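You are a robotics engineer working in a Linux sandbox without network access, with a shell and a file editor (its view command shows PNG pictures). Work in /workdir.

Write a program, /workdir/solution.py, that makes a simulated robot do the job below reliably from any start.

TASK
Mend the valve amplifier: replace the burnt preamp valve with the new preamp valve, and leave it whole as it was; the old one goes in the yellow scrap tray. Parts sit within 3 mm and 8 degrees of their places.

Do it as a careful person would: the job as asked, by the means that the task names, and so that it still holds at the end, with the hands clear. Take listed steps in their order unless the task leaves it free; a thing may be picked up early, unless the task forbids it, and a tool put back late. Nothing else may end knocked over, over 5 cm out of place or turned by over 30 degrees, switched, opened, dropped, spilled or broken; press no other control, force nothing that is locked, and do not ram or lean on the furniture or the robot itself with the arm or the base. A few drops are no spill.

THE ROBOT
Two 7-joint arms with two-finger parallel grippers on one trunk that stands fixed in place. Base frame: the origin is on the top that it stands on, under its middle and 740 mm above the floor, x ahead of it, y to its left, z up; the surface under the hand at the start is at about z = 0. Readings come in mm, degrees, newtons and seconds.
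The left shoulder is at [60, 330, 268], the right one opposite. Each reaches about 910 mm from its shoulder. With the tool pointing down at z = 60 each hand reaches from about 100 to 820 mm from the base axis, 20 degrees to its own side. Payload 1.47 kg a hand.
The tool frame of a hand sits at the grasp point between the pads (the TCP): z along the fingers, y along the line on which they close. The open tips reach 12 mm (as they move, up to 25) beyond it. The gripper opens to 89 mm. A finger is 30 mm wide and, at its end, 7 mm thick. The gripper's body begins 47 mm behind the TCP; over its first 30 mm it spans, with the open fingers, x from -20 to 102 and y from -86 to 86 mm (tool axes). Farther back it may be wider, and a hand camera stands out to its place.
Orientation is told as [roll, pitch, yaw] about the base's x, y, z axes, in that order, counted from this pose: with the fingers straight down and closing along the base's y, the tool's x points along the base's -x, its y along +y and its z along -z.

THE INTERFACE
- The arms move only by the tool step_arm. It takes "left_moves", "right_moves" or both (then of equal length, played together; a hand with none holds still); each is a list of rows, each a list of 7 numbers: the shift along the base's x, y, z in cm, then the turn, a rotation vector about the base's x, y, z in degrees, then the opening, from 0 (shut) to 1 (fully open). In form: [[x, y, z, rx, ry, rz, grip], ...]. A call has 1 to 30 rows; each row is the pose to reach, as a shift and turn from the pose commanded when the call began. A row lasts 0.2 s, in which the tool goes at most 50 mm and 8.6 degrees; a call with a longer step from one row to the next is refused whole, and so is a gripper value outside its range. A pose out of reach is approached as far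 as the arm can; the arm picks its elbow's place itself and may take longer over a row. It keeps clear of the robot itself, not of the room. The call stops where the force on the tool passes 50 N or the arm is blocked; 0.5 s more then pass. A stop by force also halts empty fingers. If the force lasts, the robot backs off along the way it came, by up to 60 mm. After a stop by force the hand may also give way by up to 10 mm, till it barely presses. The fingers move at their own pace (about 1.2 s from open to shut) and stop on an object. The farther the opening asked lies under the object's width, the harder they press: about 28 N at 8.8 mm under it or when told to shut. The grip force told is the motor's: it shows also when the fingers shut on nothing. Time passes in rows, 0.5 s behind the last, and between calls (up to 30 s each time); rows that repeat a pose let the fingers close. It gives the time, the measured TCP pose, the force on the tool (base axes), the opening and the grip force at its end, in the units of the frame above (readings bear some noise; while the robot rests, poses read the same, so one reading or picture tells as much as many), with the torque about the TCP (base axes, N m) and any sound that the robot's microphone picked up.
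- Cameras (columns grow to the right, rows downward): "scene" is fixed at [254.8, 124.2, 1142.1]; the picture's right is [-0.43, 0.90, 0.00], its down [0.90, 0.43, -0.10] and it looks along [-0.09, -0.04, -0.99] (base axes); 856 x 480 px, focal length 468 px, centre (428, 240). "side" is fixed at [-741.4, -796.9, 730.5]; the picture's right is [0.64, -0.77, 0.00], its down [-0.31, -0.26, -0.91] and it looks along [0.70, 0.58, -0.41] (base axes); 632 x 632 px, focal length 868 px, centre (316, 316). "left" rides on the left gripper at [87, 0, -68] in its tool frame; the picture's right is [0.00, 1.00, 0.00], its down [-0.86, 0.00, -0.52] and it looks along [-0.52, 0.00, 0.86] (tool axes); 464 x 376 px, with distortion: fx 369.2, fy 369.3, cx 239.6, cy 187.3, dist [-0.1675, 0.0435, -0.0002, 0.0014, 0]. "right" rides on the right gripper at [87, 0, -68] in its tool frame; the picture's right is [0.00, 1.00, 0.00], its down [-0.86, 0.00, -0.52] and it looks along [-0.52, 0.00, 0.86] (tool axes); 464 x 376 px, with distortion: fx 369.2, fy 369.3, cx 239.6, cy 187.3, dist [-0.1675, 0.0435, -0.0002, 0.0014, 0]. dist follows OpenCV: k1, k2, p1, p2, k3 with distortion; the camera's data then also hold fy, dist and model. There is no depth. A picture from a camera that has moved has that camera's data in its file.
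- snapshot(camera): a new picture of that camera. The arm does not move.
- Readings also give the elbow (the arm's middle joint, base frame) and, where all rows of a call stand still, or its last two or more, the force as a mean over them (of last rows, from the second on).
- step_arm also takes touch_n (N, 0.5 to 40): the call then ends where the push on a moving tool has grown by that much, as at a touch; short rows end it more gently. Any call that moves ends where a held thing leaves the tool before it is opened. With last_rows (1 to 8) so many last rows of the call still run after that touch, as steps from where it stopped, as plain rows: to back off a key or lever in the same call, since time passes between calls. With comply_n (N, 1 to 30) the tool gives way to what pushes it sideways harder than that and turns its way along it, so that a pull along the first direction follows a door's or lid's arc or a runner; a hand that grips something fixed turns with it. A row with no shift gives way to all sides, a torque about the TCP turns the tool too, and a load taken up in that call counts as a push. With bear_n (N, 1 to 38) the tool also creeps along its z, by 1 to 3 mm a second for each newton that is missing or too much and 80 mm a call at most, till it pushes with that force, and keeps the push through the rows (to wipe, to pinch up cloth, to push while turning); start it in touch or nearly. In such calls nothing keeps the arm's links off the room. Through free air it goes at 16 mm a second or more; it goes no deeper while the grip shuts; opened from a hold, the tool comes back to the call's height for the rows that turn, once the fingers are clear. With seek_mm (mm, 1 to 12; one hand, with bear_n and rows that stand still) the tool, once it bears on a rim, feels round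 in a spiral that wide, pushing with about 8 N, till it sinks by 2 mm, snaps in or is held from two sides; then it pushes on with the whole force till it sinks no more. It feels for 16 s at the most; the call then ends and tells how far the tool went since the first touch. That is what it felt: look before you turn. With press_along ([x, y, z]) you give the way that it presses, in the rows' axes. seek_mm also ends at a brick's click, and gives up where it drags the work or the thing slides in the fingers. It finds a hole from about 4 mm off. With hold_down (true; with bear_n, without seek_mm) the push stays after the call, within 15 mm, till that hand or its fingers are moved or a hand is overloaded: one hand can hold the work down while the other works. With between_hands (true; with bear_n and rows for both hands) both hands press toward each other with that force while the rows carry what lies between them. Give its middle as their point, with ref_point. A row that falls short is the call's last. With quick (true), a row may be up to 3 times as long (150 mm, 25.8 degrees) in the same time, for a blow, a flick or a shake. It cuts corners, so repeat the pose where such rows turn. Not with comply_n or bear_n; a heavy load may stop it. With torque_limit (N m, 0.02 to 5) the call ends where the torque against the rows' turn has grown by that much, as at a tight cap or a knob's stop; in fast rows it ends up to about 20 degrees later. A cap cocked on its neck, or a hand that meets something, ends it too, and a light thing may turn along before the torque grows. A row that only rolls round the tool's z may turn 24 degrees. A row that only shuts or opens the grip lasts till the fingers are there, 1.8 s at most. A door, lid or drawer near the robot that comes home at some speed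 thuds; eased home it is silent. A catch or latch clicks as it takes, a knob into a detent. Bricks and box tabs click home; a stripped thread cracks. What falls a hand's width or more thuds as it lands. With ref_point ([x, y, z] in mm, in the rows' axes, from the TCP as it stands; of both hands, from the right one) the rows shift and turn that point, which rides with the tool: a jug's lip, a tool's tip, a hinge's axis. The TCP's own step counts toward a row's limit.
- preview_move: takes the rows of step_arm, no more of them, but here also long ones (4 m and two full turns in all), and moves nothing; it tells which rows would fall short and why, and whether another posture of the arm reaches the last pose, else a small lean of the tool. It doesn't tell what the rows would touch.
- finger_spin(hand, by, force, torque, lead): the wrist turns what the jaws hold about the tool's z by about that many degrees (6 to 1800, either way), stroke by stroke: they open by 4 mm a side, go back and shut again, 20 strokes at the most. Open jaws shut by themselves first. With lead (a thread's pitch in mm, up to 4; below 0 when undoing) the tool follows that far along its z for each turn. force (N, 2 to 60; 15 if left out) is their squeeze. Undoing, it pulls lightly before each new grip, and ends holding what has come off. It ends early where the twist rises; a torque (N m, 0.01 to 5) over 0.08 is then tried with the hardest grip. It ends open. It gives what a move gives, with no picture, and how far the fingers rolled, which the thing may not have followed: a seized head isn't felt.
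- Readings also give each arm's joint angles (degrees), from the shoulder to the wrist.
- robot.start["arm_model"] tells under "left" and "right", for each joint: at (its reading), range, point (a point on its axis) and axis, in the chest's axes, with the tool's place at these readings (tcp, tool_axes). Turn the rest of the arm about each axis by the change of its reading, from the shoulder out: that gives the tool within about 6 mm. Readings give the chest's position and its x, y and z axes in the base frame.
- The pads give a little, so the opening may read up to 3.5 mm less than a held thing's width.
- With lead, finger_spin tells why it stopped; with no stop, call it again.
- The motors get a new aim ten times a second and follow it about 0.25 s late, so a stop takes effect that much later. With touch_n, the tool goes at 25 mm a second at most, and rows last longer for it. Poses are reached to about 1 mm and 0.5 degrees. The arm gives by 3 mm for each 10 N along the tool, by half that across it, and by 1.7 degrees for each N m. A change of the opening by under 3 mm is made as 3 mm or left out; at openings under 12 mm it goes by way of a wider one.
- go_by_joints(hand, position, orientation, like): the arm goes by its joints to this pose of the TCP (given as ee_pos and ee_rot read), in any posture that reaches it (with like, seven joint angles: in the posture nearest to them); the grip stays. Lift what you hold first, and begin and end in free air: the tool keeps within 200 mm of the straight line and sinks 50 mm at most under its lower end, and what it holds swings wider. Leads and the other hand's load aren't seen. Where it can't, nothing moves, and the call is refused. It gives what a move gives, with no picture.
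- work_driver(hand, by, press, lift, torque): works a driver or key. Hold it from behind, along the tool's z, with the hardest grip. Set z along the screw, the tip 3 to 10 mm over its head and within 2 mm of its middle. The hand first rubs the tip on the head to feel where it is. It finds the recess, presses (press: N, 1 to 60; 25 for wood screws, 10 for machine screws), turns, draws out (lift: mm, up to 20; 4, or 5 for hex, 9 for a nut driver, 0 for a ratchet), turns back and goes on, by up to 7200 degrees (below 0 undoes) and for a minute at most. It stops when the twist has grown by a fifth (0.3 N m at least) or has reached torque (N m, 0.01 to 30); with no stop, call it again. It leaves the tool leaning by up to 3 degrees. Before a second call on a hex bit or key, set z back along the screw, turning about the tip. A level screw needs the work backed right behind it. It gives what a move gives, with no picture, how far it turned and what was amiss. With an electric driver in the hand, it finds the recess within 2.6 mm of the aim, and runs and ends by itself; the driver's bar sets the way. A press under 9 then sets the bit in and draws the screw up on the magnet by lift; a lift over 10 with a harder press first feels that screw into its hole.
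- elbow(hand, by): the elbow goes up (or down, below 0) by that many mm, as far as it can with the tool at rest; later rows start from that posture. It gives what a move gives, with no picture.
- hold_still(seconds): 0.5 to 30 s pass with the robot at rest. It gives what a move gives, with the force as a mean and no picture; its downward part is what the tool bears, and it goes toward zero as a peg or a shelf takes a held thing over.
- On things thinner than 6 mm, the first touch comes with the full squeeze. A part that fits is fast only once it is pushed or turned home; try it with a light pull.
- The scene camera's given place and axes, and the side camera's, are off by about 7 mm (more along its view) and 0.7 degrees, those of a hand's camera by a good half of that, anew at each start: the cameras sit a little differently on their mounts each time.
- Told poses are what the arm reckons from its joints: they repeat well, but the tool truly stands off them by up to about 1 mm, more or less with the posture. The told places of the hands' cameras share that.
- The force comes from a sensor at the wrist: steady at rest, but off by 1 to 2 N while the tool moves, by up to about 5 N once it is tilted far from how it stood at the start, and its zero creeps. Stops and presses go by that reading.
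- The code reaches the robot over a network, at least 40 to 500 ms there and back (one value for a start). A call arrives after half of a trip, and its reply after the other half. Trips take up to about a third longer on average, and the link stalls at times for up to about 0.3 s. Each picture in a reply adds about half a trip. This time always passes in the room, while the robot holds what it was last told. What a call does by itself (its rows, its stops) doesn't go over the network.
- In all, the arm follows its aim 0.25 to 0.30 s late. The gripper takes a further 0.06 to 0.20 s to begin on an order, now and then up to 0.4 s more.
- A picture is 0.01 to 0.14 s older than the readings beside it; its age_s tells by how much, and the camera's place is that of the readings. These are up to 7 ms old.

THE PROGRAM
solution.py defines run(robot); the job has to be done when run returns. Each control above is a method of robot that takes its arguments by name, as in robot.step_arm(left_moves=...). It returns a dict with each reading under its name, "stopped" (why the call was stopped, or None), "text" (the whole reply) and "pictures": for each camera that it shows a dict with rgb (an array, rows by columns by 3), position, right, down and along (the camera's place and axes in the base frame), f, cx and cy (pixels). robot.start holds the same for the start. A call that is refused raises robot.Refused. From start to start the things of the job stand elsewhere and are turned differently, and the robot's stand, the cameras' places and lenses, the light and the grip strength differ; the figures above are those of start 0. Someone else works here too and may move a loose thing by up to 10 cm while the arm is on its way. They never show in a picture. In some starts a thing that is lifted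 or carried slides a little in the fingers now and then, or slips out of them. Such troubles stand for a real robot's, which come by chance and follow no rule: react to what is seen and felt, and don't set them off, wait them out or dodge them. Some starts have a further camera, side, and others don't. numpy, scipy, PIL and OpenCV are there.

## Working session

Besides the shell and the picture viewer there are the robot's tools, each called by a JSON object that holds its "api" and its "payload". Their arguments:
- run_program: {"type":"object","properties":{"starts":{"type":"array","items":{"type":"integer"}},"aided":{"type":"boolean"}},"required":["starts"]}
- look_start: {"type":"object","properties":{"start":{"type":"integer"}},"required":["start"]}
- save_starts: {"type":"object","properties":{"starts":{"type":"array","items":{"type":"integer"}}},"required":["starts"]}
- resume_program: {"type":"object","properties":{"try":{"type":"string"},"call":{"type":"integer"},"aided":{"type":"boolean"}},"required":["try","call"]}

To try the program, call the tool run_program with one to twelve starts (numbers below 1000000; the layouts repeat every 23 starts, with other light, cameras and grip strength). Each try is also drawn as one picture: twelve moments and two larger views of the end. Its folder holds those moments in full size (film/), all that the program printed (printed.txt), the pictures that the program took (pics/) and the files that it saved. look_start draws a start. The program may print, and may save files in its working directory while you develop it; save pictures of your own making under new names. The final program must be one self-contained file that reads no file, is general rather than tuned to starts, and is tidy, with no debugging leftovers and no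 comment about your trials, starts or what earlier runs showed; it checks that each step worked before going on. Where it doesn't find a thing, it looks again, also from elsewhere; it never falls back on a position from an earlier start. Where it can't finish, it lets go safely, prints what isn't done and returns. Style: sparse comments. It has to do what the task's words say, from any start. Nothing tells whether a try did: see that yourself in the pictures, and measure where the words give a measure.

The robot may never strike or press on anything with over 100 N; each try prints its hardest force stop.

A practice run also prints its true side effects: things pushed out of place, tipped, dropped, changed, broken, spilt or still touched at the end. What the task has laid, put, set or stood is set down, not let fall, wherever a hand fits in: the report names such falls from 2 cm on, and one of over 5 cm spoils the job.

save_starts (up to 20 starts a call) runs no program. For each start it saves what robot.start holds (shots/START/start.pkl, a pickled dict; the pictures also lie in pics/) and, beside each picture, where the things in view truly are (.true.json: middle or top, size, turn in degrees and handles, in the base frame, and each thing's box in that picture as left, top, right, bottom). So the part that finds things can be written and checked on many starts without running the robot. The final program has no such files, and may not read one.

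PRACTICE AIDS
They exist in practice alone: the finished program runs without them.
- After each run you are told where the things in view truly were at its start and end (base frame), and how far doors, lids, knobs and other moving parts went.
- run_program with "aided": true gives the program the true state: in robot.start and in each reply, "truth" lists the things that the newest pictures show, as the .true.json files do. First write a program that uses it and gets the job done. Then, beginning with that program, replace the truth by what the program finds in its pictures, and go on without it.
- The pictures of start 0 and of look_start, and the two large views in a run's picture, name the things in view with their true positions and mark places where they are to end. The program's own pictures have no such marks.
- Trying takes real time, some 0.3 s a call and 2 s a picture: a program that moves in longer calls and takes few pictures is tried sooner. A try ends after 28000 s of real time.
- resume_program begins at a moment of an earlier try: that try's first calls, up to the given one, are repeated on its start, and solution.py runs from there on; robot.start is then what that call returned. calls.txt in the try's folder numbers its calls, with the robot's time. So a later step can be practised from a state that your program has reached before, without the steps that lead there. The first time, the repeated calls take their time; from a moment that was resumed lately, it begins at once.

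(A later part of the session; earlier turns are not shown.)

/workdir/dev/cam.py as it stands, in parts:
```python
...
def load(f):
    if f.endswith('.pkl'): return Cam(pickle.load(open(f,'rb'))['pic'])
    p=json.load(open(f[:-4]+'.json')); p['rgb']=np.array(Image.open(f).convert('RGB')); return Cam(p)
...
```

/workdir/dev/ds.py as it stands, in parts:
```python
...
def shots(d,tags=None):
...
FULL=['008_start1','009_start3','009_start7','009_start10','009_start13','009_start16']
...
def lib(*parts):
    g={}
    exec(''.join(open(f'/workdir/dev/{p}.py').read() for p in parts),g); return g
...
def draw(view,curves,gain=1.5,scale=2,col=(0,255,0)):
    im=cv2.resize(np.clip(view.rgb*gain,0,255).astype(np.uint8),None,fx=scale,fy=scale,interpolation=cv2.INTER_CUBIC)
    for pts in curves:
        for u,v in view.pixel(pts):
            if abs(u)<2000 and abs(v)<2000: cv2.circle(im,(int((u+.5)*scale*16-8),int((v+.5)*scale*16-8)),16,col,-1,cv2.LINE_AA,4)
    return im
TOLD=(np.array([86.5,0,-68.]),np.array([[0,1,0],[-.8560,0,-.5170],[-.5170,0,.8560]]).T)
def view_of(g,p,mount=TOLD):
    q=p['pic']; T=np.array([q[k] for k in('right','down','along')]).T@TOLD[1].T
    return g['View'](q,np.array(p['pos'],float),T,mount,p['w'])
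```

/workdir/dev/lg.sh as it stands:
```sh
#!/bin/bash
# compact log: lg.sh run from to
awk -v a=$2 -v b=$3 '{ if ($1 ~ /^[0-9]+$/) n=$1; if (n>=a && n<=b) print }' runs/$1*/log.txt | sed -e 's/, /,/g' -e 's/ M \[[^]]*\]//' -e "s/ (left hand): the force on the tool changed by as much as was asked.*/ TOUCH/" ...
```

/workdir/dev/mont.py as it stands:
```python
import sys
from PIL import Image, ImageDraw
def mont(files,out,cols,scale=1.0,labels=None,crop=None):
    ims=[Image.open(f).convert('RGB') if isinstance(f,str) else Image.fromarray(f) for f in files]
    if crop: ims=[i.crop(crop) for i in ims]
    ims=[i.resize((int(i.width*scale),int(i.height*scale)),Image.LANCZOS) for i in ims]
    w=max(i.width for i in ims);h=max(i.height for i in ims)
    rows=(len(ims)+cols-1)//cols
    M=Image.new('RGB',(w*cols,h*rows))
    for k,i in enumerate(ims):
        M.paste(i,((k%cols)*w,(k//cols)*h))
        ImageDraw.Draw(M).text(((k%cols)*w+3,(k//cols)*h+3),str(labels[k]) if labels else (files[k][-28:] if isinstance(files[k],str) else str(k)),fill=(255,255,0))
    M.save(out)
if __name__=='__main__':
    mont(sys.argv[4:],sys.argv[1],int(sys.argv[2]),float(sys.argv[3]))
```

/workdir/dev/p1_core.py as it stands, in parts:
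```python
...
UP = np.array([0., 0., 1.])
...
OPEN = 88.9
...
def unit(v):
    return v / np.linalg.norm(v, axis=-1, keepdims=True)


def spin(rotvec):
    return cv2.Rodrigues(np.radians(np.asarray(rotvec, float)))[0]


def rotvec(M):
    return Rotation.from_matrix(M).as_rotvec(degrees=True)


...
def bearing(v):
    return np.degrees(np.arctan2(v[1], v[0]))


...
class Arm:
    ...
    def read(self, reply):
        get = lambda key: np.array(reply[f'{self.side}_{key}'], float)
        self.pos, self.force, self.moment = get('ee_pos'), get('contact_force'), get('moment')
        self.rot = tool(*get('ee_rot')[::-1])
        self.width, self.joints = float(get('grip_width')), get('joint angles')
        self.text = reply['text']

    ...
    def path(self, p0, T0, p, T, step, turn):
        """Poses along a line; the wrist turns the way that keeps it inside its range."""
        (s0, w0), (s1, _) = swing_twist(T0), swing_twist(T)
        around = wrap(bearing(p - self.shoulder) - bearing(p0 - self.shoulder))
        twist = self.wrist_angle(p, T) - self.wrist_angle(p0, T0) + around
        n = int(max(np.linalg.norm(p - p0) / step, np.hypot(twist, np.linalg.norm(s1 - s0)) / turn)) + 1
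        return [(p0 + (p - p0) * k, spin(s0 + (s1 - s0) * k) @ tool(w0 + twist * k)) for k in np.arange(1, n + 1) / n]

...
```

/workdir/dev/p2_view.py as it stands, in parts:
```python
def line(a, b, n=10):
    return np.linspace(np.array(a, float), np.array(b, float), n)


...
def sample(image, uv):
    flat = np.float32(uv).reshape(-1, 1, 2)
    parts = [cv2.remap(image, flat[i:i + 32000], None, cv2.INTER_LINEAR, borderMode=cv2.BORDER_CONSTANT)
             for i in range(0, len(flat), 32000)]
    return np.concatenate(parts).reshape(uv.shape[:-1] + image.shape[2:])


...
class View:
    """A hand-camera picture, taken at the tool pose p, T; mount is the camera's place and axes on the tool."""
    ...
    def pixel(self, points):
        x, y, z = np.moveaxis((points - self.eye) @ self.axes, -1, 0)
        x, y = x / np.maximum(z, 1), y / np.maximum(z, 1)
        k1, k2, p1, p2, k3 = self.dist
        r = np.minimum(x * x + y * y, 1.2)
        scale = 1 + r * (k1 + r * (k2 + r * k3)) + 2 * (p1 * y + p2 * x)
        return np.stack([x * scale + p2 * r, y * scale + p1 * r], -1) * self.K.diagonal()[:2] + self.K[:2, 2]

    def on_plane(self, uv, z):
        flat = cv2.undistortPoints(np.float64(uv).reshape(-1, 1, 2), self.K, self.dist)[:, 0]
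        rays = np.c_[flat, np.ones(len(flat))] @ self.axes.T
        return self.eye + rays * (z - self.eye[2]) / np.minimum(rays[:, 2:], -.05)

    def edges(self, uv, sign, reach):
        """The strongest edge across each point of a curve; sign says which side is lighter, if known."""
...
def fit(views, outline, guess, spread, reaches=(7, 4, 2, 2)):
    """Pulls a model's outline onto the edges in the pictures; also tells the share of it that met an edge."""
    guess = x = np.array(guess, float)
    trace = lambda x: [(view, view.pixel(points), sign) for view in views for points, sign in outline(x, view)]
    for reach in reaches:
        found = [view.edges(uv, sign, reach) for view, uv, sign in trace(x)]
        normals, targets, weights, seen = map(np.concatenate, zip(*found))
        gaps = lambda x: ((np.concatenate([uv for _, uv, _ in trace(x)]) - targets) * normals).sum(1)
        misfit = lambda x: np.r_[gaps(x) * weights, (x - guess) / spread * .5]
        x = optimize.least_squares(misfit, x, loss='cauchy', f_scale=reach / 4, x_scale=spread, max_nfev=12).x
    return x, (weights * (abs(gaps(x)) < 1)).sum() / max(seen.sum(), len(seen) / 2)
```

```bash
cd /workdir; cat > /tmp/cal4.py <<'E'
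import sys; sys.path.insert(0,'dev')
from ds import *
import pickle
g=lib('p1_core','p2_view'); globals().update(g)
np.set_printoptions(precision=2,suppress=True,linewidth=200)
MM=pickle.load(open('/tmp/mounts.pkl','rb'))
def mount(m): return TOLD[0]+m[:3], spin(m[3:6])@TOLD[1]
def fingers(G,w):
    out=[]; t,zt,zp,xd,yp=G; y=w/2
    for s in (1,-1):
        for pts in (line([16,y+t,zt-20],[16,y+t,zt-4]),line([16,y+t-1.5,zt],[16,y+3,zt],5),line([12,y+yp,zp],[-11,y+yp,zp]),line([xd,y+yp,zp-5],[xd,y+yp,zp-22])):
            out.append((pts*[1,s,1],-s))
    return out
ims=[]
for k,d in enumerate(FULL):
    for p in shots(d,['vfar','vnear','survey'])[1:4]:
        v=view_of(g,p,mount(MM[k])); v.clear[:]=1
        out=lambda x,v:[(v.p+a@v.T.T,-b) for a,b in fingers(x,v.opening)]
        x,q=fit([v],out,[7,12,12,-15,0],[2,2,2,2,.3],reaches=(7,5,4,2,2))
        print(d,p['n'],x,round(q,2))
    ims.append(draw(v,[a for a,b in out(x,v)],scale=2,gain=2)[420:])
mont(ims,'/tmp/m1.png',2,1)
E
python3 /tmp/cal4.py
```

```text
008_start1 8 [  4.26  12.     8.57 -20.18  -0.02] 0.04
008_start1 10 [  8.09  13.79   7.78 -15.48  -0.  ] 0.06
008_start1 13 [  6.76  18.17  14.5  -16.37  -0.1 ] 0.15
009_start3 8 [  6.94  12.49  13.04 -16.82  -0.12] 0.07
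009_start3 10 [  6.95  13.18  12.13 -15.54  -0.03] 0.08
009_start3 13 [  6.93  10.62  12.   -15.    -0.  ] 0.11
009_start7 8 [  7.75  13.94  14.12 -14.76  -0.04] 0.05
009_start7 10 [  9.25  11.02  10.33 -18.85  -0.01] 0.14
009_start7 14 [  6.67  11.99  10.99 -17.36  -0.02] 0.09
009_start10 8 [  4.51  14.04   7.76 -17.51  -0.02] 0.17
009_start10 10 [  7.72  14.47  12.42 -18.56  -0.06] 0.14
009_start10 13 [  5.4   12.     7.86 -12.38   0.08] 0.12
009_start13 8 [  6.89  12.38   7.09 -19.39  -0.01] 0.04
009_start13 10 [  5.48  10.5    7.05 -14.99   0.03] 0.18
009_start13 13 [  8.05  12.31  15.51 -17.01  -0.12] 0.23
009_start16 8 [  6.75  11.99  13.62 -14.47  -0.02] 0.07
009_start16 10 [  7.59  11.99  11.86 -15.     0.  ] 0.15
009_start16 14 [  9.14  11.42  16.57 -14.9   -0.03] 0.06
```

View /tmp/m1.png

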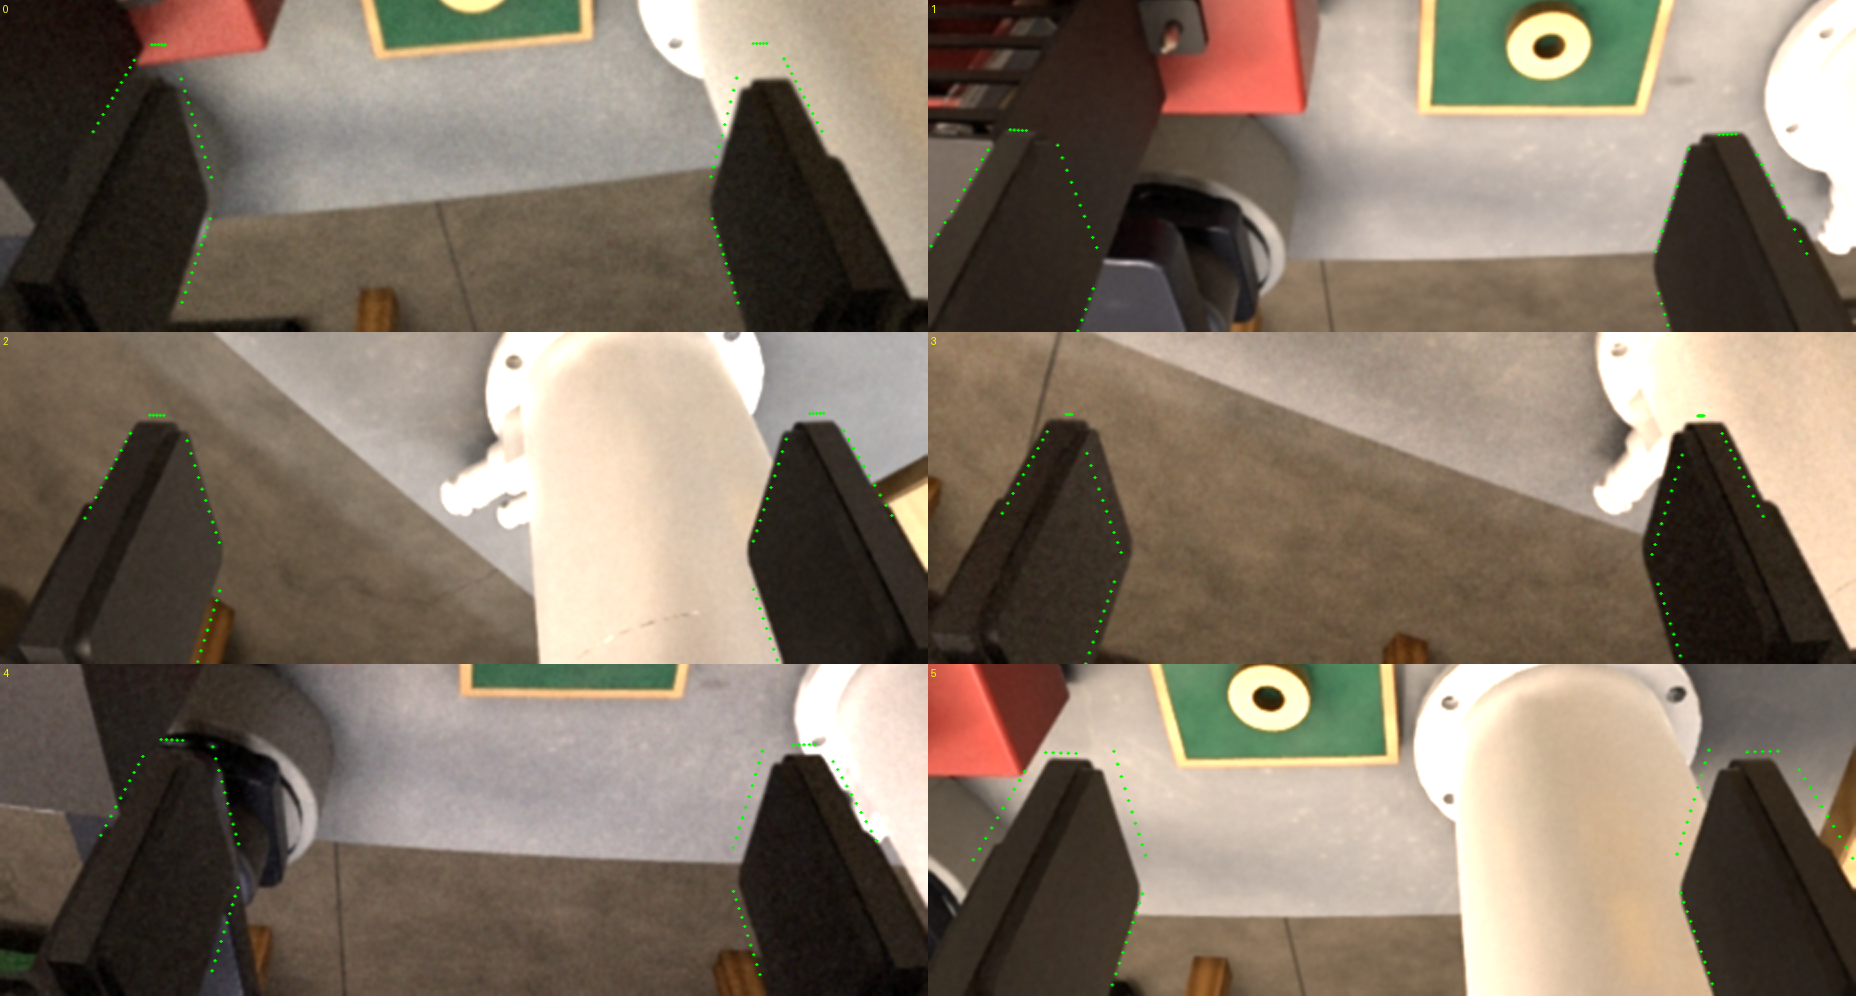

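```bash
cd /workdir; sed -i 's/v.T.T,-b)/v.T.T,b)/' /tmp/cal4.py; python3 /tmp/cal4.py
```

```text
008_start1 8 [ 6.49  9.33  7.23 -9.51 -2.36] 0.66
008_start1 10 [  6.81   9.33  11.43 -15.08  -0.2 ] 0.58
008_start1 13 [ 5.79 13.56  3.17 -4.45 -4.53] 0.66
009_start3 8 [  6.67  10.55  12.44 -15.69   0.43] 0.86
009_start3 10 [  6.75  10.58  12.5  -16.09   0.45] 0.6
009_start3 13 [  6.74  10.66  14.23 -17.9    1.37] 0.61
009_start7 8 [  6.58  10.45  12.38 -15.62   0.09] 0.69
009_start7 10 [  6.68  10.11  12.24 -15.7    0.07] 0.76
009_start7 14 [  6.6   10.32  12.37 -15.66   0.12] 0.72
009_start10 8 [  6.43  10.54  13.34 -16.21   0.57] 0.85
009_start10 10 [  6.48  10.47  14.4  -15.26   0.18] 0.7
009_start10 13 [  6.43  10.59  13.21 -16.17   0.52] 0.88
009_start13 8 [  6.93  10.04  10.79 -13.78  -0.17] 0.87
009_start13 10 [ 6.93 10.01  4.58 -6.11 -3.43] 0.77
009_start13 13 [  6.92  10.99  10.78 -13.97  -0.16] 0.68
009_start16 8 [  6.6   10.17  11.95 -15.61   0.06] 0.68
009_start16 10 [  6.62   9.86  12.07 -15.52   0.02] 0.66
009_start16 14 [  6.55   9.97  11.88 -15.72   0.06] 0.7
```

```bash
cd /workdir; python3 - <<'E'
s=open('dev/p2_view.py').read()
a=s.index("        misfit = lambda"); 
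s=s[:a]+'''        gap, step = gaps(x), np.zeros(len(x))
        J = np.array([gaps(x + nudge) - gap for nudge in np.diag(spread) / 100]).T * 100
        for _ in range(6):
            JW = J.T * weights / (1 + (4 * (gap + J @ step) / reach) ** 2)
            step = -np.linalg.solve(JW @ J + np.eye(len(x)), JW @ gap + (x - guess) / spread)
        x = x + step * spread
    return x, (weights * (abs(gaps(x)) < 1)).sum() / max(seen.sum(), len(seen) / 2)
'''
open('dev/p2_view.py','w').write(s)
E
cat > /tmp/cal5.py <<'E'
import sys; sys.path.insert(0,'dev')
from ds import *
import pickle
g=lib('p1_core','p2_view'); globals().update(g)
np.set_printoptions(precision=2,suppress=True,linewidth=200)
MM=pickle.load(open('/tmp/mounts.pkl','rb'))
def mount(m): return TOLD[0]+m[:3], spin(m[3:6])@TOLD[1]
def fingers(G,w):
    out=[]; t,zt,zp,xd,yp,xa=G; y=w/2
    for s in (1,-1):
        for pts in (line([xa,y+t,zt-16],[xa,y+t,zt-3]),line([xa,y+5.3,zt],[xa,y+3,zt],4),line([11,y+yp,zp],[-11,y+yp,zp]),line([xd,y+yp,zp-5],[xd,y+yp,zp-22])):
            out.append((pts*[1,s,1],-s))
    return out
F0=np.array([6.6,10.3,12.2,-15.6,0,16]); fo=[]
for k,d in enumerate(FULL):
    for p in shots(d,['vfar','vnear','survey','cage'])[:12]:
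        v=view_of(g,p,mount(MM[k])); v.clear[:]=1
        for (pts,s),i in zip(fingers(F0,v.opening),range(8)):
            n,t,w,seen=v.edges(v.pixel(v.p+pts@v.T.T),s,5)
            fo.append((k,i,n,t,w*seen))
agg={}
for k in range(6):
    for i in range(8):
        L=[f for f in fo if f[0]==k and f[1]==i]
        agg[k,i]=(L[0][2],np.median([f[3] for f in L],0))
obs=pickle.load(open('/tmp/obs.pkl','rb'))
V=[View(o[5],np.array(o[3]),o[4],TOLD,o[7]) for o in obs]
v0=View(obs[0][5],np.zeros(3),np.eye(3),TOLD,88.9)
g0=np.r_[117,13,5.5, 68,10.5,6, 73,-9,113,14.,F0]; gs=np.array([.4,.2,2, 2,2,2, 5,5,5,3., 1,2,2,2,.5,1.5])
def res(x,show=False):
    G=x[:16]; R=x[16:].reshape(6,9); r=[(G-g0)/gs,(R/[4,4,4,.3,.3,.3,.7,.7,.5]).ravel()]
    for o,v in zip(obs,V):
        m=mount(R[o[0]]); v.eye,v.axes=v.p+R[o[0],6:]+v.T@m[0],v.T@m[1]
        c,rad={'shield':(o[2]+[0,56,G[0]],G[1:3]),'socket':(o[2]+[0,56,G[3]],G[4:6]),'cap':(o[2]+G[6:9],G[9:10])}[o[1]]
        for uv,rr in zip(o[6],rad):
            P=v.on_plane(uv[::4],c[2]); r.append((np.linalg.norm(P-c,axis=1)-rr)/.6)
    n0=len(r)
    for k in range(6):
        v0.eye,v0.axes=mount(R[k])
        for i,(pts,s) in enumerate(fingers(G[10:],88.85)):
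            n,t=agg[k,i]; r.append(((v0.pixel(pts)-t)*n).sum(1)/.6)
        if show: print(np.array([a.mean()*.6 for a in r[-8:]]))
    if show: print(np.concatenate(r[2:n0]).std()*.6,np.concatenate(r[n0:]).std()*.6)
    return np.concatenate(r)
s=optimize.least_squares(res,np.r_[g0,MM.ravel()],loss='soft_l1')
print(s.x[:16]); print(s.x[16:].reshape(6,9)); res(s.x,True)
pickle.dump(s.x[16:].reshape(6,9),open('/tmp/mounts2.pkl','wb'))
E
python3 /tmp/cal5.py
```

```text
[116.99  13.1    5.51  68.33  11.33   6.29  71.51  -7.73 111.35  13.93   6.89  10.79  11.84 -14.87  -0.    15.4 ]
[[ 2.26  3.22 -4.75 -0.14 -0.32 -0.22 -0.27 -0.31  0.41]
 [-0.66  4.81  8.45 -0.23  0.33 -0.12 -0.18  0.69 -0.16]
 [-0.24 -0.94  0.23 -0.07 -0.18 -0.03 -0.4   0.69 -0.18]
 [ 2.09  2.93 -2.54 -0.23 -0.18 -0.28 -0.05  0.05 -0.33]
 [ 2.86 -1.65 -3.67  0.12 -0.19 -0.42 -0.39 -0.02  0.23]
 [-2.36 -0.44  3.6  -0.04 -0.11 -0.07  0.08 -0.17  0.08]]
[-0.29 -0.02 -0.12 -0.26  0.19 -0.14 -0.01  0.35]
[ 0.61  0.41 -0.05  3.85  0.2   0.39 -0.03  1.89]
[ 0.08 -0.09  0.07  0.5  -0.07 -0.05  0.03  0.17]
[-0.   -0.05 -0.06 -0.11 -0.21 -0.08 -0.06 -0.05]
[ 0.04 -0.03 -0.02  0.04 -0.05 -0.06  0.02 -0.09]
[ 0.19 -0.08  0.07  1.04 -0.02  0.06  0.    0.44]
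0.26256729188957967 1.077001772595854
```

```bash
cd /workdir; cat >> dev/p2_view.py <<'E'


def measure_mount(pictures, told):
    """Where the camera really sits on the hand, from the outline of the open fingers."""
    mean = dict(pictures[0], rgb=np.mean([np.sqrt(np.float32(picture['rgb'])) for picture in pictures], 0) ** 2)
    view = View(mean, np.zeros(3), np.eye(3), told, OPEN)
    view.clear[1:-1, 1:-1] = 1
    edges = [line([15.4, 6.9, -5], [15.4, 6.9, 8]), line([15.4, 5.3, 10.8], [15.4, 3, 10.8], 6),
             line([11, 0, 11.85], [-11, 0, 11.85]), line([-14.9, 0, 7], [-14.9, 0, -3], 6)]
    mount = lambda x: (told[0] + x[:3], spin(x[3:]) @ told[1])

    def outline(x, view):
        eye, axes = mount(x)
        return [(told[0] + ((edge + [0, OPEN / 2, 0]) * [1, side, 1] - eye) @ axes @ told[1].T, -side)
                for side in (1, -1) for edge in edges]

    x, share = fit([view], outline, np.zeros(6), [8, 8, 8, .4, .4, .4], (30, 22, 15, 10, 6, 3, 2, 2))
    return mount(x) if share > .7 else None
E
cat > /tmp/cal6.py <<'E'
import sys; sys.path.insert(0,'dev')
from ds import *
import pickle
g=lib('p1_core','p2_view'); globals().update(g)
np.set_printoptions(precision=2,suppress=True,linewidth=200)
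MM=pickle.load(open('/tmp/mounts2.pkl','rb')); obs=pickle.load(open('/tmp/obs.pkl','rb'))
for k,d in enumerate(FULL):
    S=shots(d,['survey'])
    m=measure_mount([p['pic'] for p in S],TOLD)
    print(d,m[0]-TOLD[0],rotvec(m[1]@TOLD[1].T),MM[k])
    E=[]
    for o in obs:
        if o[0]!=k: continue
        v=View(o[5],np.array(o[3]),o[4],m,o[7])
        c={'shield':o[2]+[0,56,117],'socket':o[2]+[0,56,68.3],'cap':o[2]+[71.5,-7.7,111.35]}[o[1]]
        e=v.on_plane(o[6][0],c[2]).mean(0)-c
        E.append(f'{o[1][:2]}{np.linalg.norm(v.eye-c):.0f}({e[0]:.1f},{e[1]:.1f})')
    print('   ',*E)
X=[]
for n in range(40):
    s=pickle.load(open(f'shots/{n}/start.pkl','rb'))
    m=measure_mount([s['pictures']['left']],TOLD)
    X.append(m[0]-TOLD[0] if m else np.full(3,np.nan))
print(np.array(X).T.round(0))
E
python3 /tmp/cal6.py
```

```text
008_start1 [ 1.84  3.82 -5.29] [ 0.07 -0.   -0.08] [ 2.26  3.22 -4.75 -0.14 -0.32 -0.22 -0.27 -0.31  0.41]
    ca382(2.7,0.8) ca335(0.2,2.3) ca251(1.0,0.5) ca218(1.0,-0.5) ca300(-1.1,-0.4) sh187(1.1,0.1) sh171(0.2,-0.5) sh165(-0.4,0.1) sh138(-0.3,0.2) so224(-0.6,0.0)
009_start3 [-0.51  5.16  8.61] [-0.18  0.2   0.06] [-0.66  4.81  8.45 -0.23  0.33 -0.12 -0.18  0.69 -0.16]
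    ca376(-0.1,-0.2) ca321(-0.3,-1.6) ca237(-0.6,-0.7) ca287(0.7,-1.6) sh174(-0.0,-0.2) sh159(0.2,-0.4) sh153(0.4,-0.7) sh126(0.5,-0.4) so209(0.6,-1.0)
009_start7 [-0.45 -0.85 -0.04] [-0.08  0.    0.01] [-0.24 -0.94  0.23 -0.07 -0.18 -0.03 -0.4   0.69 -0.18]
    ca377(1.6,-1.4) ca330(0.6,-0.9) ca246(0.6,-1.0) ca210(0.7,-0.8) ca294(-0.2,-0.9) sh181(0.7,-0.7) sh166(0.2,-0.9) sh159(0.2,-0.5) sh133(0.6,-0.4) so218(-0.1,-0.7)
009_start10 [ 1.85  3.39 -2.84] [-0.07  0.03 -0.17] [ 2.09  2.93 -2.54 -0.23 -0.18 -0.28 -0.05  0.05 -0.33]
    ca386(1.3,0.1) ca332(-0.1,1.1) ca249(0.3,0.1) ca215(0.8,-0.7) ca298(-0.7,-0.7) sh184(0.3,0.1) sh169(0.2,0.1) sh163(0.0,-0.3) sh136(0.2,-0.1) so222(-0.3,-0.4)
009_start13 [ 2.65 -1.3  -3.97] [ 0.21 -0.   -0.29] [ 2.86 -1.65 -3.67  0.12 -0.19 -0.42 -0.39 -0.02  0.23]
    ca388(1.7,0.1) ca335(0.6,1.3) ca250(0.6,-0.4) ca215(-0.2,-0.6) sh185(1.0,0.3) sh171(0.3,-0.5) sh165(0.2,-0.2) sh137(0.1,-0.1) so222(-0.0,-0.2)
009_start16 [-2.49 -0.29  3.38] [-0.02  0.03  0.  ] [-2.36 -0.44  3.6  -0.04 -0.11 -0.07  0.08 -0.17  0.08]
    ca373(0.5,0.1) ca326(-0.0,1.0) ca242(-0.0,-0.0) ca207(0.3,-0.6) ca290(-0.6,0.4) sh177(0.2,0.1) sh161(-0.3,-0.4) sh156(-0.0,0.2) sh129(-0.1,0.3) so214(-0.5,0.2)
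[[ 2.  2.  2. -0. -1.  3. -3. -0. -3. -4.  2. -5. -3.  3. -5. -3. -2. -6. -6. -3. -2.  1.  5. -6.  4.  1.  6.  6.  2. -4. -0. -2.  0. -1. -1.  1.  6. -6. -0. -2.]
 [-1.  4. -1.  5. -0. -1.  1. -1. -2. -1.  3. -2.  3. -1. -3.  4. -0.  1.  4. -1.  2.  2.  0. -4. -3. -7.  1. -6.  3. -0.  1.  3. -3.  4.  3.  0.  2.  0. -3. -5.]
 [ 1. -5. -6.  9.  0. -6.  5. -0.  5.  5. -3.  5.  8. -4.  8. -3.  3.  0.  2.  2.  3.  0. -3.  6.  4. -4. -4. -1.  7.  8. -3. -1.  5.  3.  2.  3. -3.  4.  3.  5.]]
```

```bash
cd /workdir; for d in 008_start1 009_start3 009_start7 009_start10 009_start13; do echo == $d; grep -h "heard" runs/$d/log.txt | sed -e 's/, /,/g' -e 's/ M \[[^]]*\]//' -e 's/J \[[^]]*\]//' | cut -c1-150; done; dev/lg.sh 008_start1 180 184 150;  dev/lg.sh 009_start3 174 176 150; dev/lg.sh 009_start3 195 197 150
cat > /tmp/cg.py <<'E'
import sys; sys.path.insert(0,'dev')
from ds import *
g=lib('p1_core','p2_view'); globals().update(g)
np.set_printoptions(precision=2,suppress=True,linewidth=200)
ims=[]
for d in FULL[1:5]:
    S=shots(d); m=measure_mount([p['pic'] for p in S if p['tag']=='survey'],TOLD)
    C=np.array([p for p in S if 'power valve' in p['t']][0]['t']['power valve']['centre'])*[1,1,0]
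    V=[view_of(g,p,m) for p in S if p['tag']=='cage']
    def rect(x,v):
        a,b,z=x[2:5]; P=np.array([[a,b,z],[-a,b,z],[-a,-b,z],[a,-b,z]])+[x[0],x[1],0]
        return [(line(P[i-1],P[i],14)[1:-1],0) for i in range(4)]
    x,q=fit(V,rect,[*C[:2],33,90,151],[2,2,3,3,3],(6,4,2,2)); print(d,'roof',x-[*C[:2],0,0,0],q)
    if d==FULL[1]:
        ims+=[draw(v,[a for a,b in rect(x,v)],scale=1.5,gain=2) for v in V]
        ims+=[draw(view_of(g,p,m),[a for a,b in rect(x,None)],scale=1.5,gain=2) for p in S if p['tag'] in('preclose','cagelow')][::7]
mont(ims,'/tmp/m1.png',3,1)
E
python3 /tmp/cg.py
```

```text
== 008_start1
46 step l t 50.9 [134.9,20.3,200.2] [-0.1,-0.2,89.9] F [0.1,0.1,-2.3] w 12.0   ['heard: pop']
73 step l t 90.0 [135.6,76.9,113.3] [-0.2,-0.1,-0.2] F [0.1,-0.7,0.4] w 26.0   ['heard: pop']
93 step l t 120.3 [134.6,75.7,125.4] [0.3,0.0,0.0] F [-0.5,0.2,0.4] w 21.2   ['heard: pop']
150 step l t 208.8 [134.6,75.6,111.7] [0.4,0.0,0.3] F [-0.7,7.6,17.8] w 20.5  {'bear_n': 18} ['heard: snap']
== 009_start3
47 step l t 50.0 [134.6,70.5,199.8] [0.2,-0.2,89.9] F [0.0,0.5,-3.1] w 12.0   ['heard: pop']
75 step l t 87.4 [135.4,126.0,112.5] [-0.2,0.1,0.1] F [-0.2,0.2,-0.1] w 26.0   ['heard: pop']
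96 step l t 116.5 [134.6,127.2,123.9] [-0.1,0.0,0.1] F [-0.1,0.3,-0.3] w 21.6   ['heard: pop']
153 step l t 189.7 [134.9,125.2,108.7] [0.3,0.3,0.0] F [-5.5,6.4,18.2] w 21.2  {'bear_n': 18} ['heard: snap']
== 009_start7
39 step l t 43.1 [135.0,20.0,199.6] [-0.1,-0.2,90.0] F [0.3,0.2,-3.2] w 12.1   ['heard: pop']
67 step l t 82.5 [134.6,76.0,112.5] [0.0,0.1,-0.1] F [0.2,-0.7,0.4] w 25.9   ['heard: pop']
88 step l t 112.1 [134.2,76.5,125.3] [0.1,0.0,0.0] F [0.0,-0.2,-0.3] w 21.2   ['heard: pop']
145 step l t 187.6 [134.2,75.2,109.6] [0.2,0.2,0.0] F [-6.4,7.7,18.7] w 20.9  {'bear_n': 18} ['heard: snap']
== 009_start10
47 step l t 49.8 [135.2,69.8,199.8] [0.1,0.0,89.9] F [0.0,-0.1,-2.9] w 12.0   ['heard: pop']
77 step l t 88.6 [135.4,125.8,134.7] [-0.1,0.1,0.1] F [-0.1,-0.2,0.0] w 26.0   ['heard: pop']
96 step l t 114.8 [134.9,125.9,124.7] [0.1,0.1,-0.1] F [-0.4,-0.2,-0.2] w 21.1   ['heard: pop']
153 step l t 192.7 [135.1,125.5,108.7] [0.4,0.2,0.0] F [-4.3,7.3,17.6] w 20.9  {'bear_n': 18} ['heard: snap']
== 009_start13
47 step l t 49.9 [134.8,70.4,200.1] [0.1,-0.3,90.0] F [0.3,0.0,-2.5] w 12.0   ['heard: pop']
75 step l t 86.9 [135.1,126.3,112.1] [0.0,0.1,-0.1] F [0.1,0.3,0.4] w 25.9   ['heard: pop']
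96 step l t 115.2 [135.4,126.3,124.9] [-0.2,0.1,0.1] F [0.1,0.4,0.0] w 21.1   ['heard: pop']
153 step l t 189.8 [136.5,125.7,109.3] [0.2,-0.1,-0.1] F [0.0,8.9,18.7] w 21.1  {'bear_n': 18} ['heard: snap']
180 253.3 [189.7,600.4,160.0] [0.0,0.0,89.7] F [-0.1,0.4,0.7] w 41.5 J [24,-96,-61,148,-68,110,-95]  
181 255.6 [190.1,600.4,118.3] [0.1,0.1,89.7] F [-0.2,0.3,0.9] w 41.5 J [20,-95,-69,151,-74,104,-97] {'touch_n': 5} 
182 258.2 [189.8,600.4,119.1] [0.0,0.2,89.7] F [-0.4,-0.1,0.5] w 12.0 J [20,-95,-69,151,-73,104,-97]  
183 snap cagegrip
184 261.6 [189.8,600.6,279.7] [0.1,0.2,89.7] F [-0.1,-0.1,-2.2] w 12.0 J [29,-82,-46,133,-51,114,-96]  
174 220.5 [136.5,126.4,111.5] [-0.1,0.2,0.0] F [0.1,-0.8,-0.2] w 25.6 J [76,-46,-8,174,-7,52,-105] {'touch_n': 3} ["stopped in row 17 TOUCH
175 221.7 [135.6,127.6,111.1] [-0.1,0.2,0.0] F [0.3,0.3,-0.1] w 41.6 J [76,-47,-8,174,-7,52,-105]  
176 222.9 [134.3,127.1,149.3] [-0.1,0.2,0.0] F [-0.2,0.6,0.0] w 41.6 J [76,-52,-7,170,-6,62,-104]  
195 253.8 [134.7,71.4,179.6] [0.1,0.2,89.9] F [1.0,0.0,0.4] w 12.0 J [45,-43,26,157,20,63,-33] {'touch_n': 6} 
196 255.2 [134.5,71.6,178.3] [0.1,0.2,89.9] F [-0.3,0.3,0.1] w 39.7 J [45,-43,26,158,20,63,-33]  
197 256.4 [134.1,71.7,279.0] [0.1,0.3,90.0] F [-0.2,0.4,0.0] w 79.6 J [44,-46,21,143,15,80,-33]  
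009_start3 roof [  0.15  -1.    32.57  91.18 148.46] 0.86424323949921
009_start7 roof [  0.47  -0.84  32.76  91.59 147.43] 0.9024738783247015
009_start10 roof [  0.08   0.31  32.77  91.82 146.83] 0.8861893214536517
009_start13 roof [  0.37   0.    32.73  92.04 146.4 ] 0.807534464289633
```

View /tmp/m1.png

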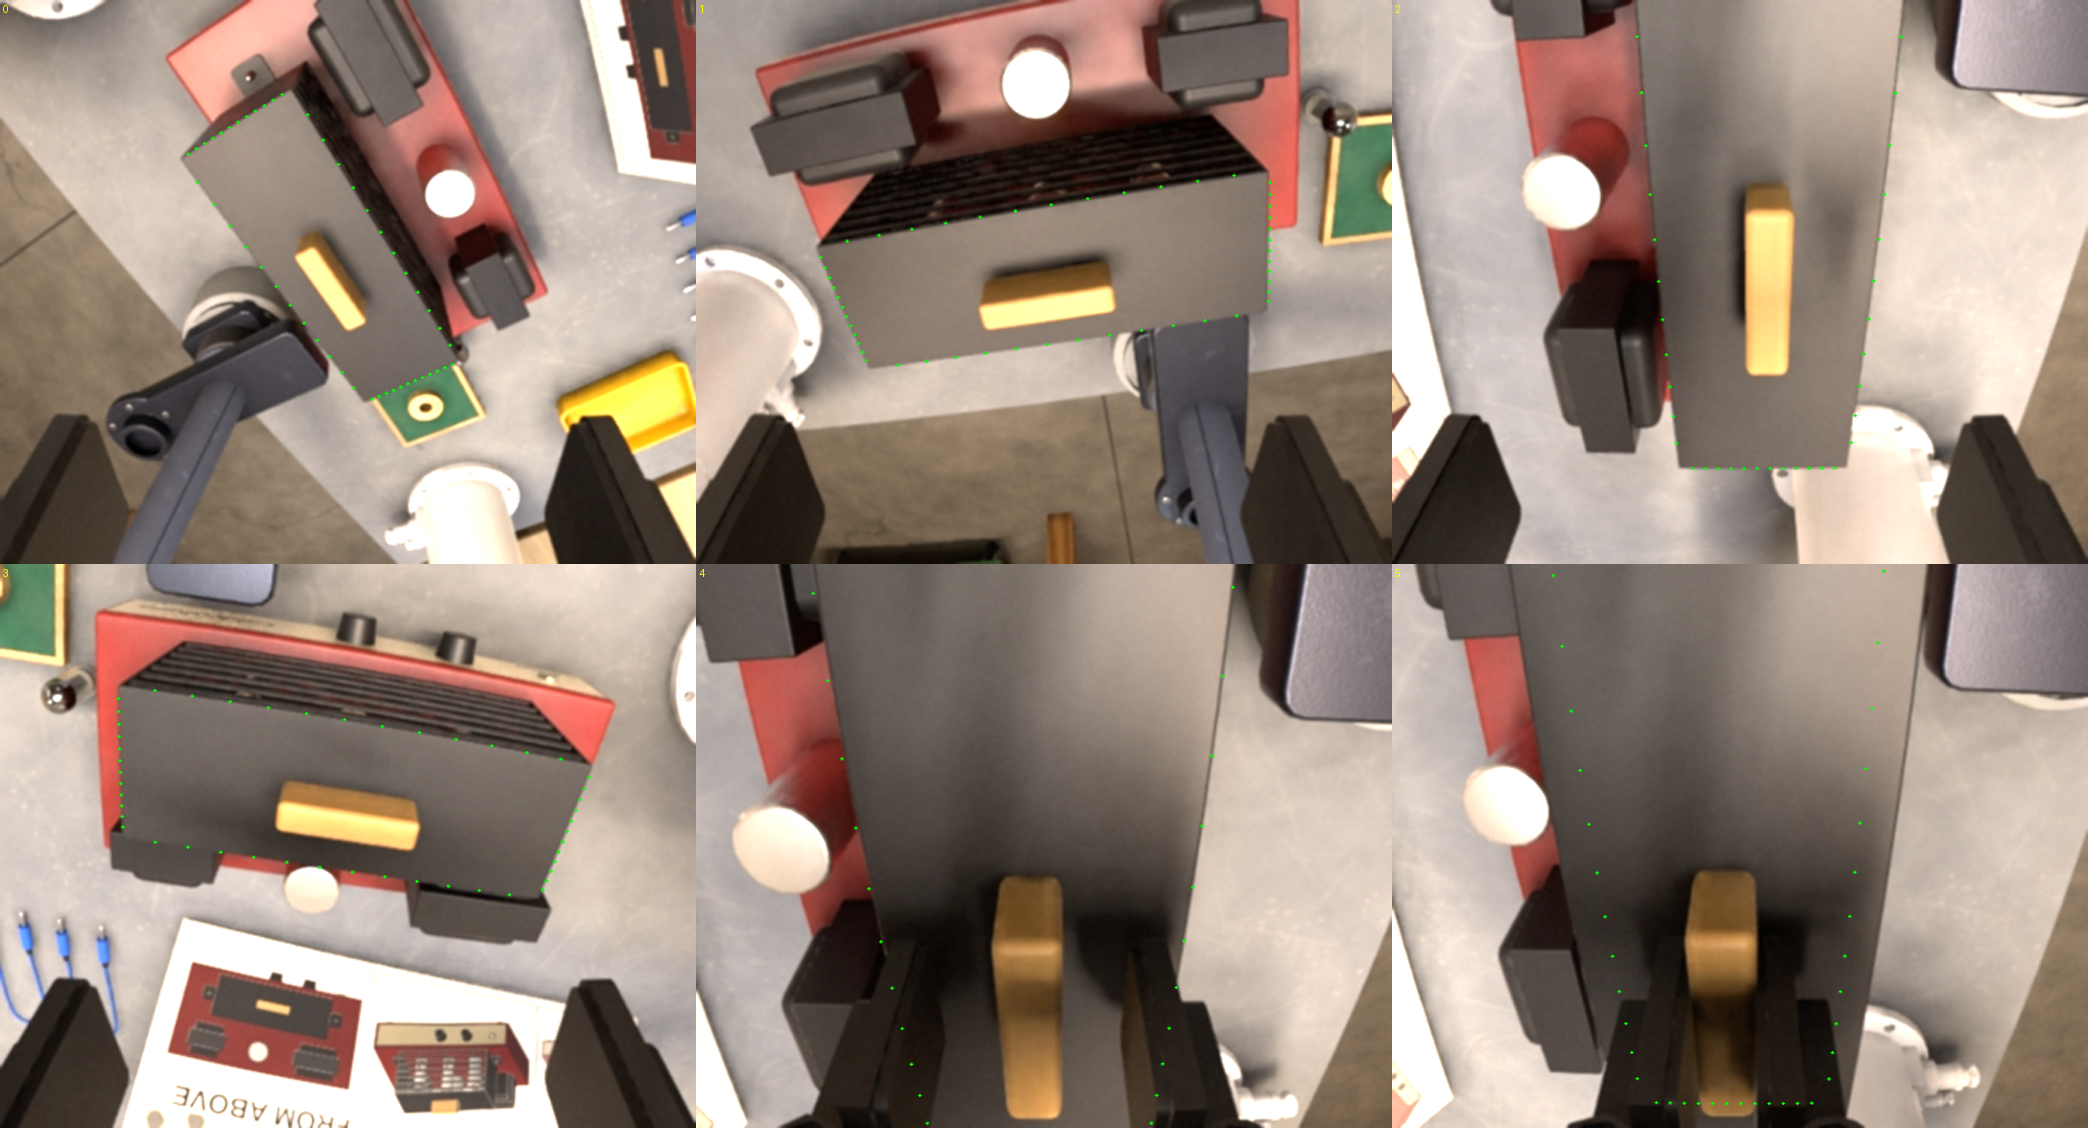

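```bash
cd /workdir; cat > /tmp/vg.py <<'E'
import sys; sys.path.insert(0,'dev')
from ds import *
g=lib('p1_core','p2_view'); globals().update(g)
ims=[]
def side(v,F,span=22,s=7):
    r=unit(np.cross(UP,v.eye-F)); zs=np.arange(66,-8,-1/s); ys=np.arange(-span,span,1/s)
    P=F+ys[None,:,None]*r+zs[:,None,None]*UP
    im=(255*(np.clip(sample(v.rgb,v.pixel(P)),0,255)/255)**.6).astype(np.uint8)
    for z in range(0,65,10): im[int((66-z)*s),:12]=(0,255,0)
    return im
def skin(v,F,s=7):
    a0=np.radians(bearing(v.eye-F)); zs=np.arange(66,-8,-1/s); an=a0+np.radians(np.arange(-80,80,.7))
    P=F+10.5*np.c_[np.cos(an),np.sin(an),0*an][None]+zs[:,None,None]*UP
    im=(255*(np.clip(sample(v.rgb,v.pixel(P)),0,255)/255)**.6).astype(np.uint8)
    for z in range(0,65,10): im[int((66-z)*s),:12]=(0,255,0)
    return im
for d,n in (('009_start16',(133,143,150)),('009_start3',(139,141,158))):
    S=shots(d); m=measure_mount([p['pic'] for p in S if p['tag']=='survey'],TOLD)
    for p in S:
        if p['n'] in n:
            F=np.array(p['t']['new preamp valve']['centre'])-[0,0,27]
            v=view_of(g,p,m); ims+=[side(v,F),skin(v,F)]
mont(ims,'/tmp/m1.png',6,1)
E
python3 /tmp/vg.py
```

```text
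(no output)
```

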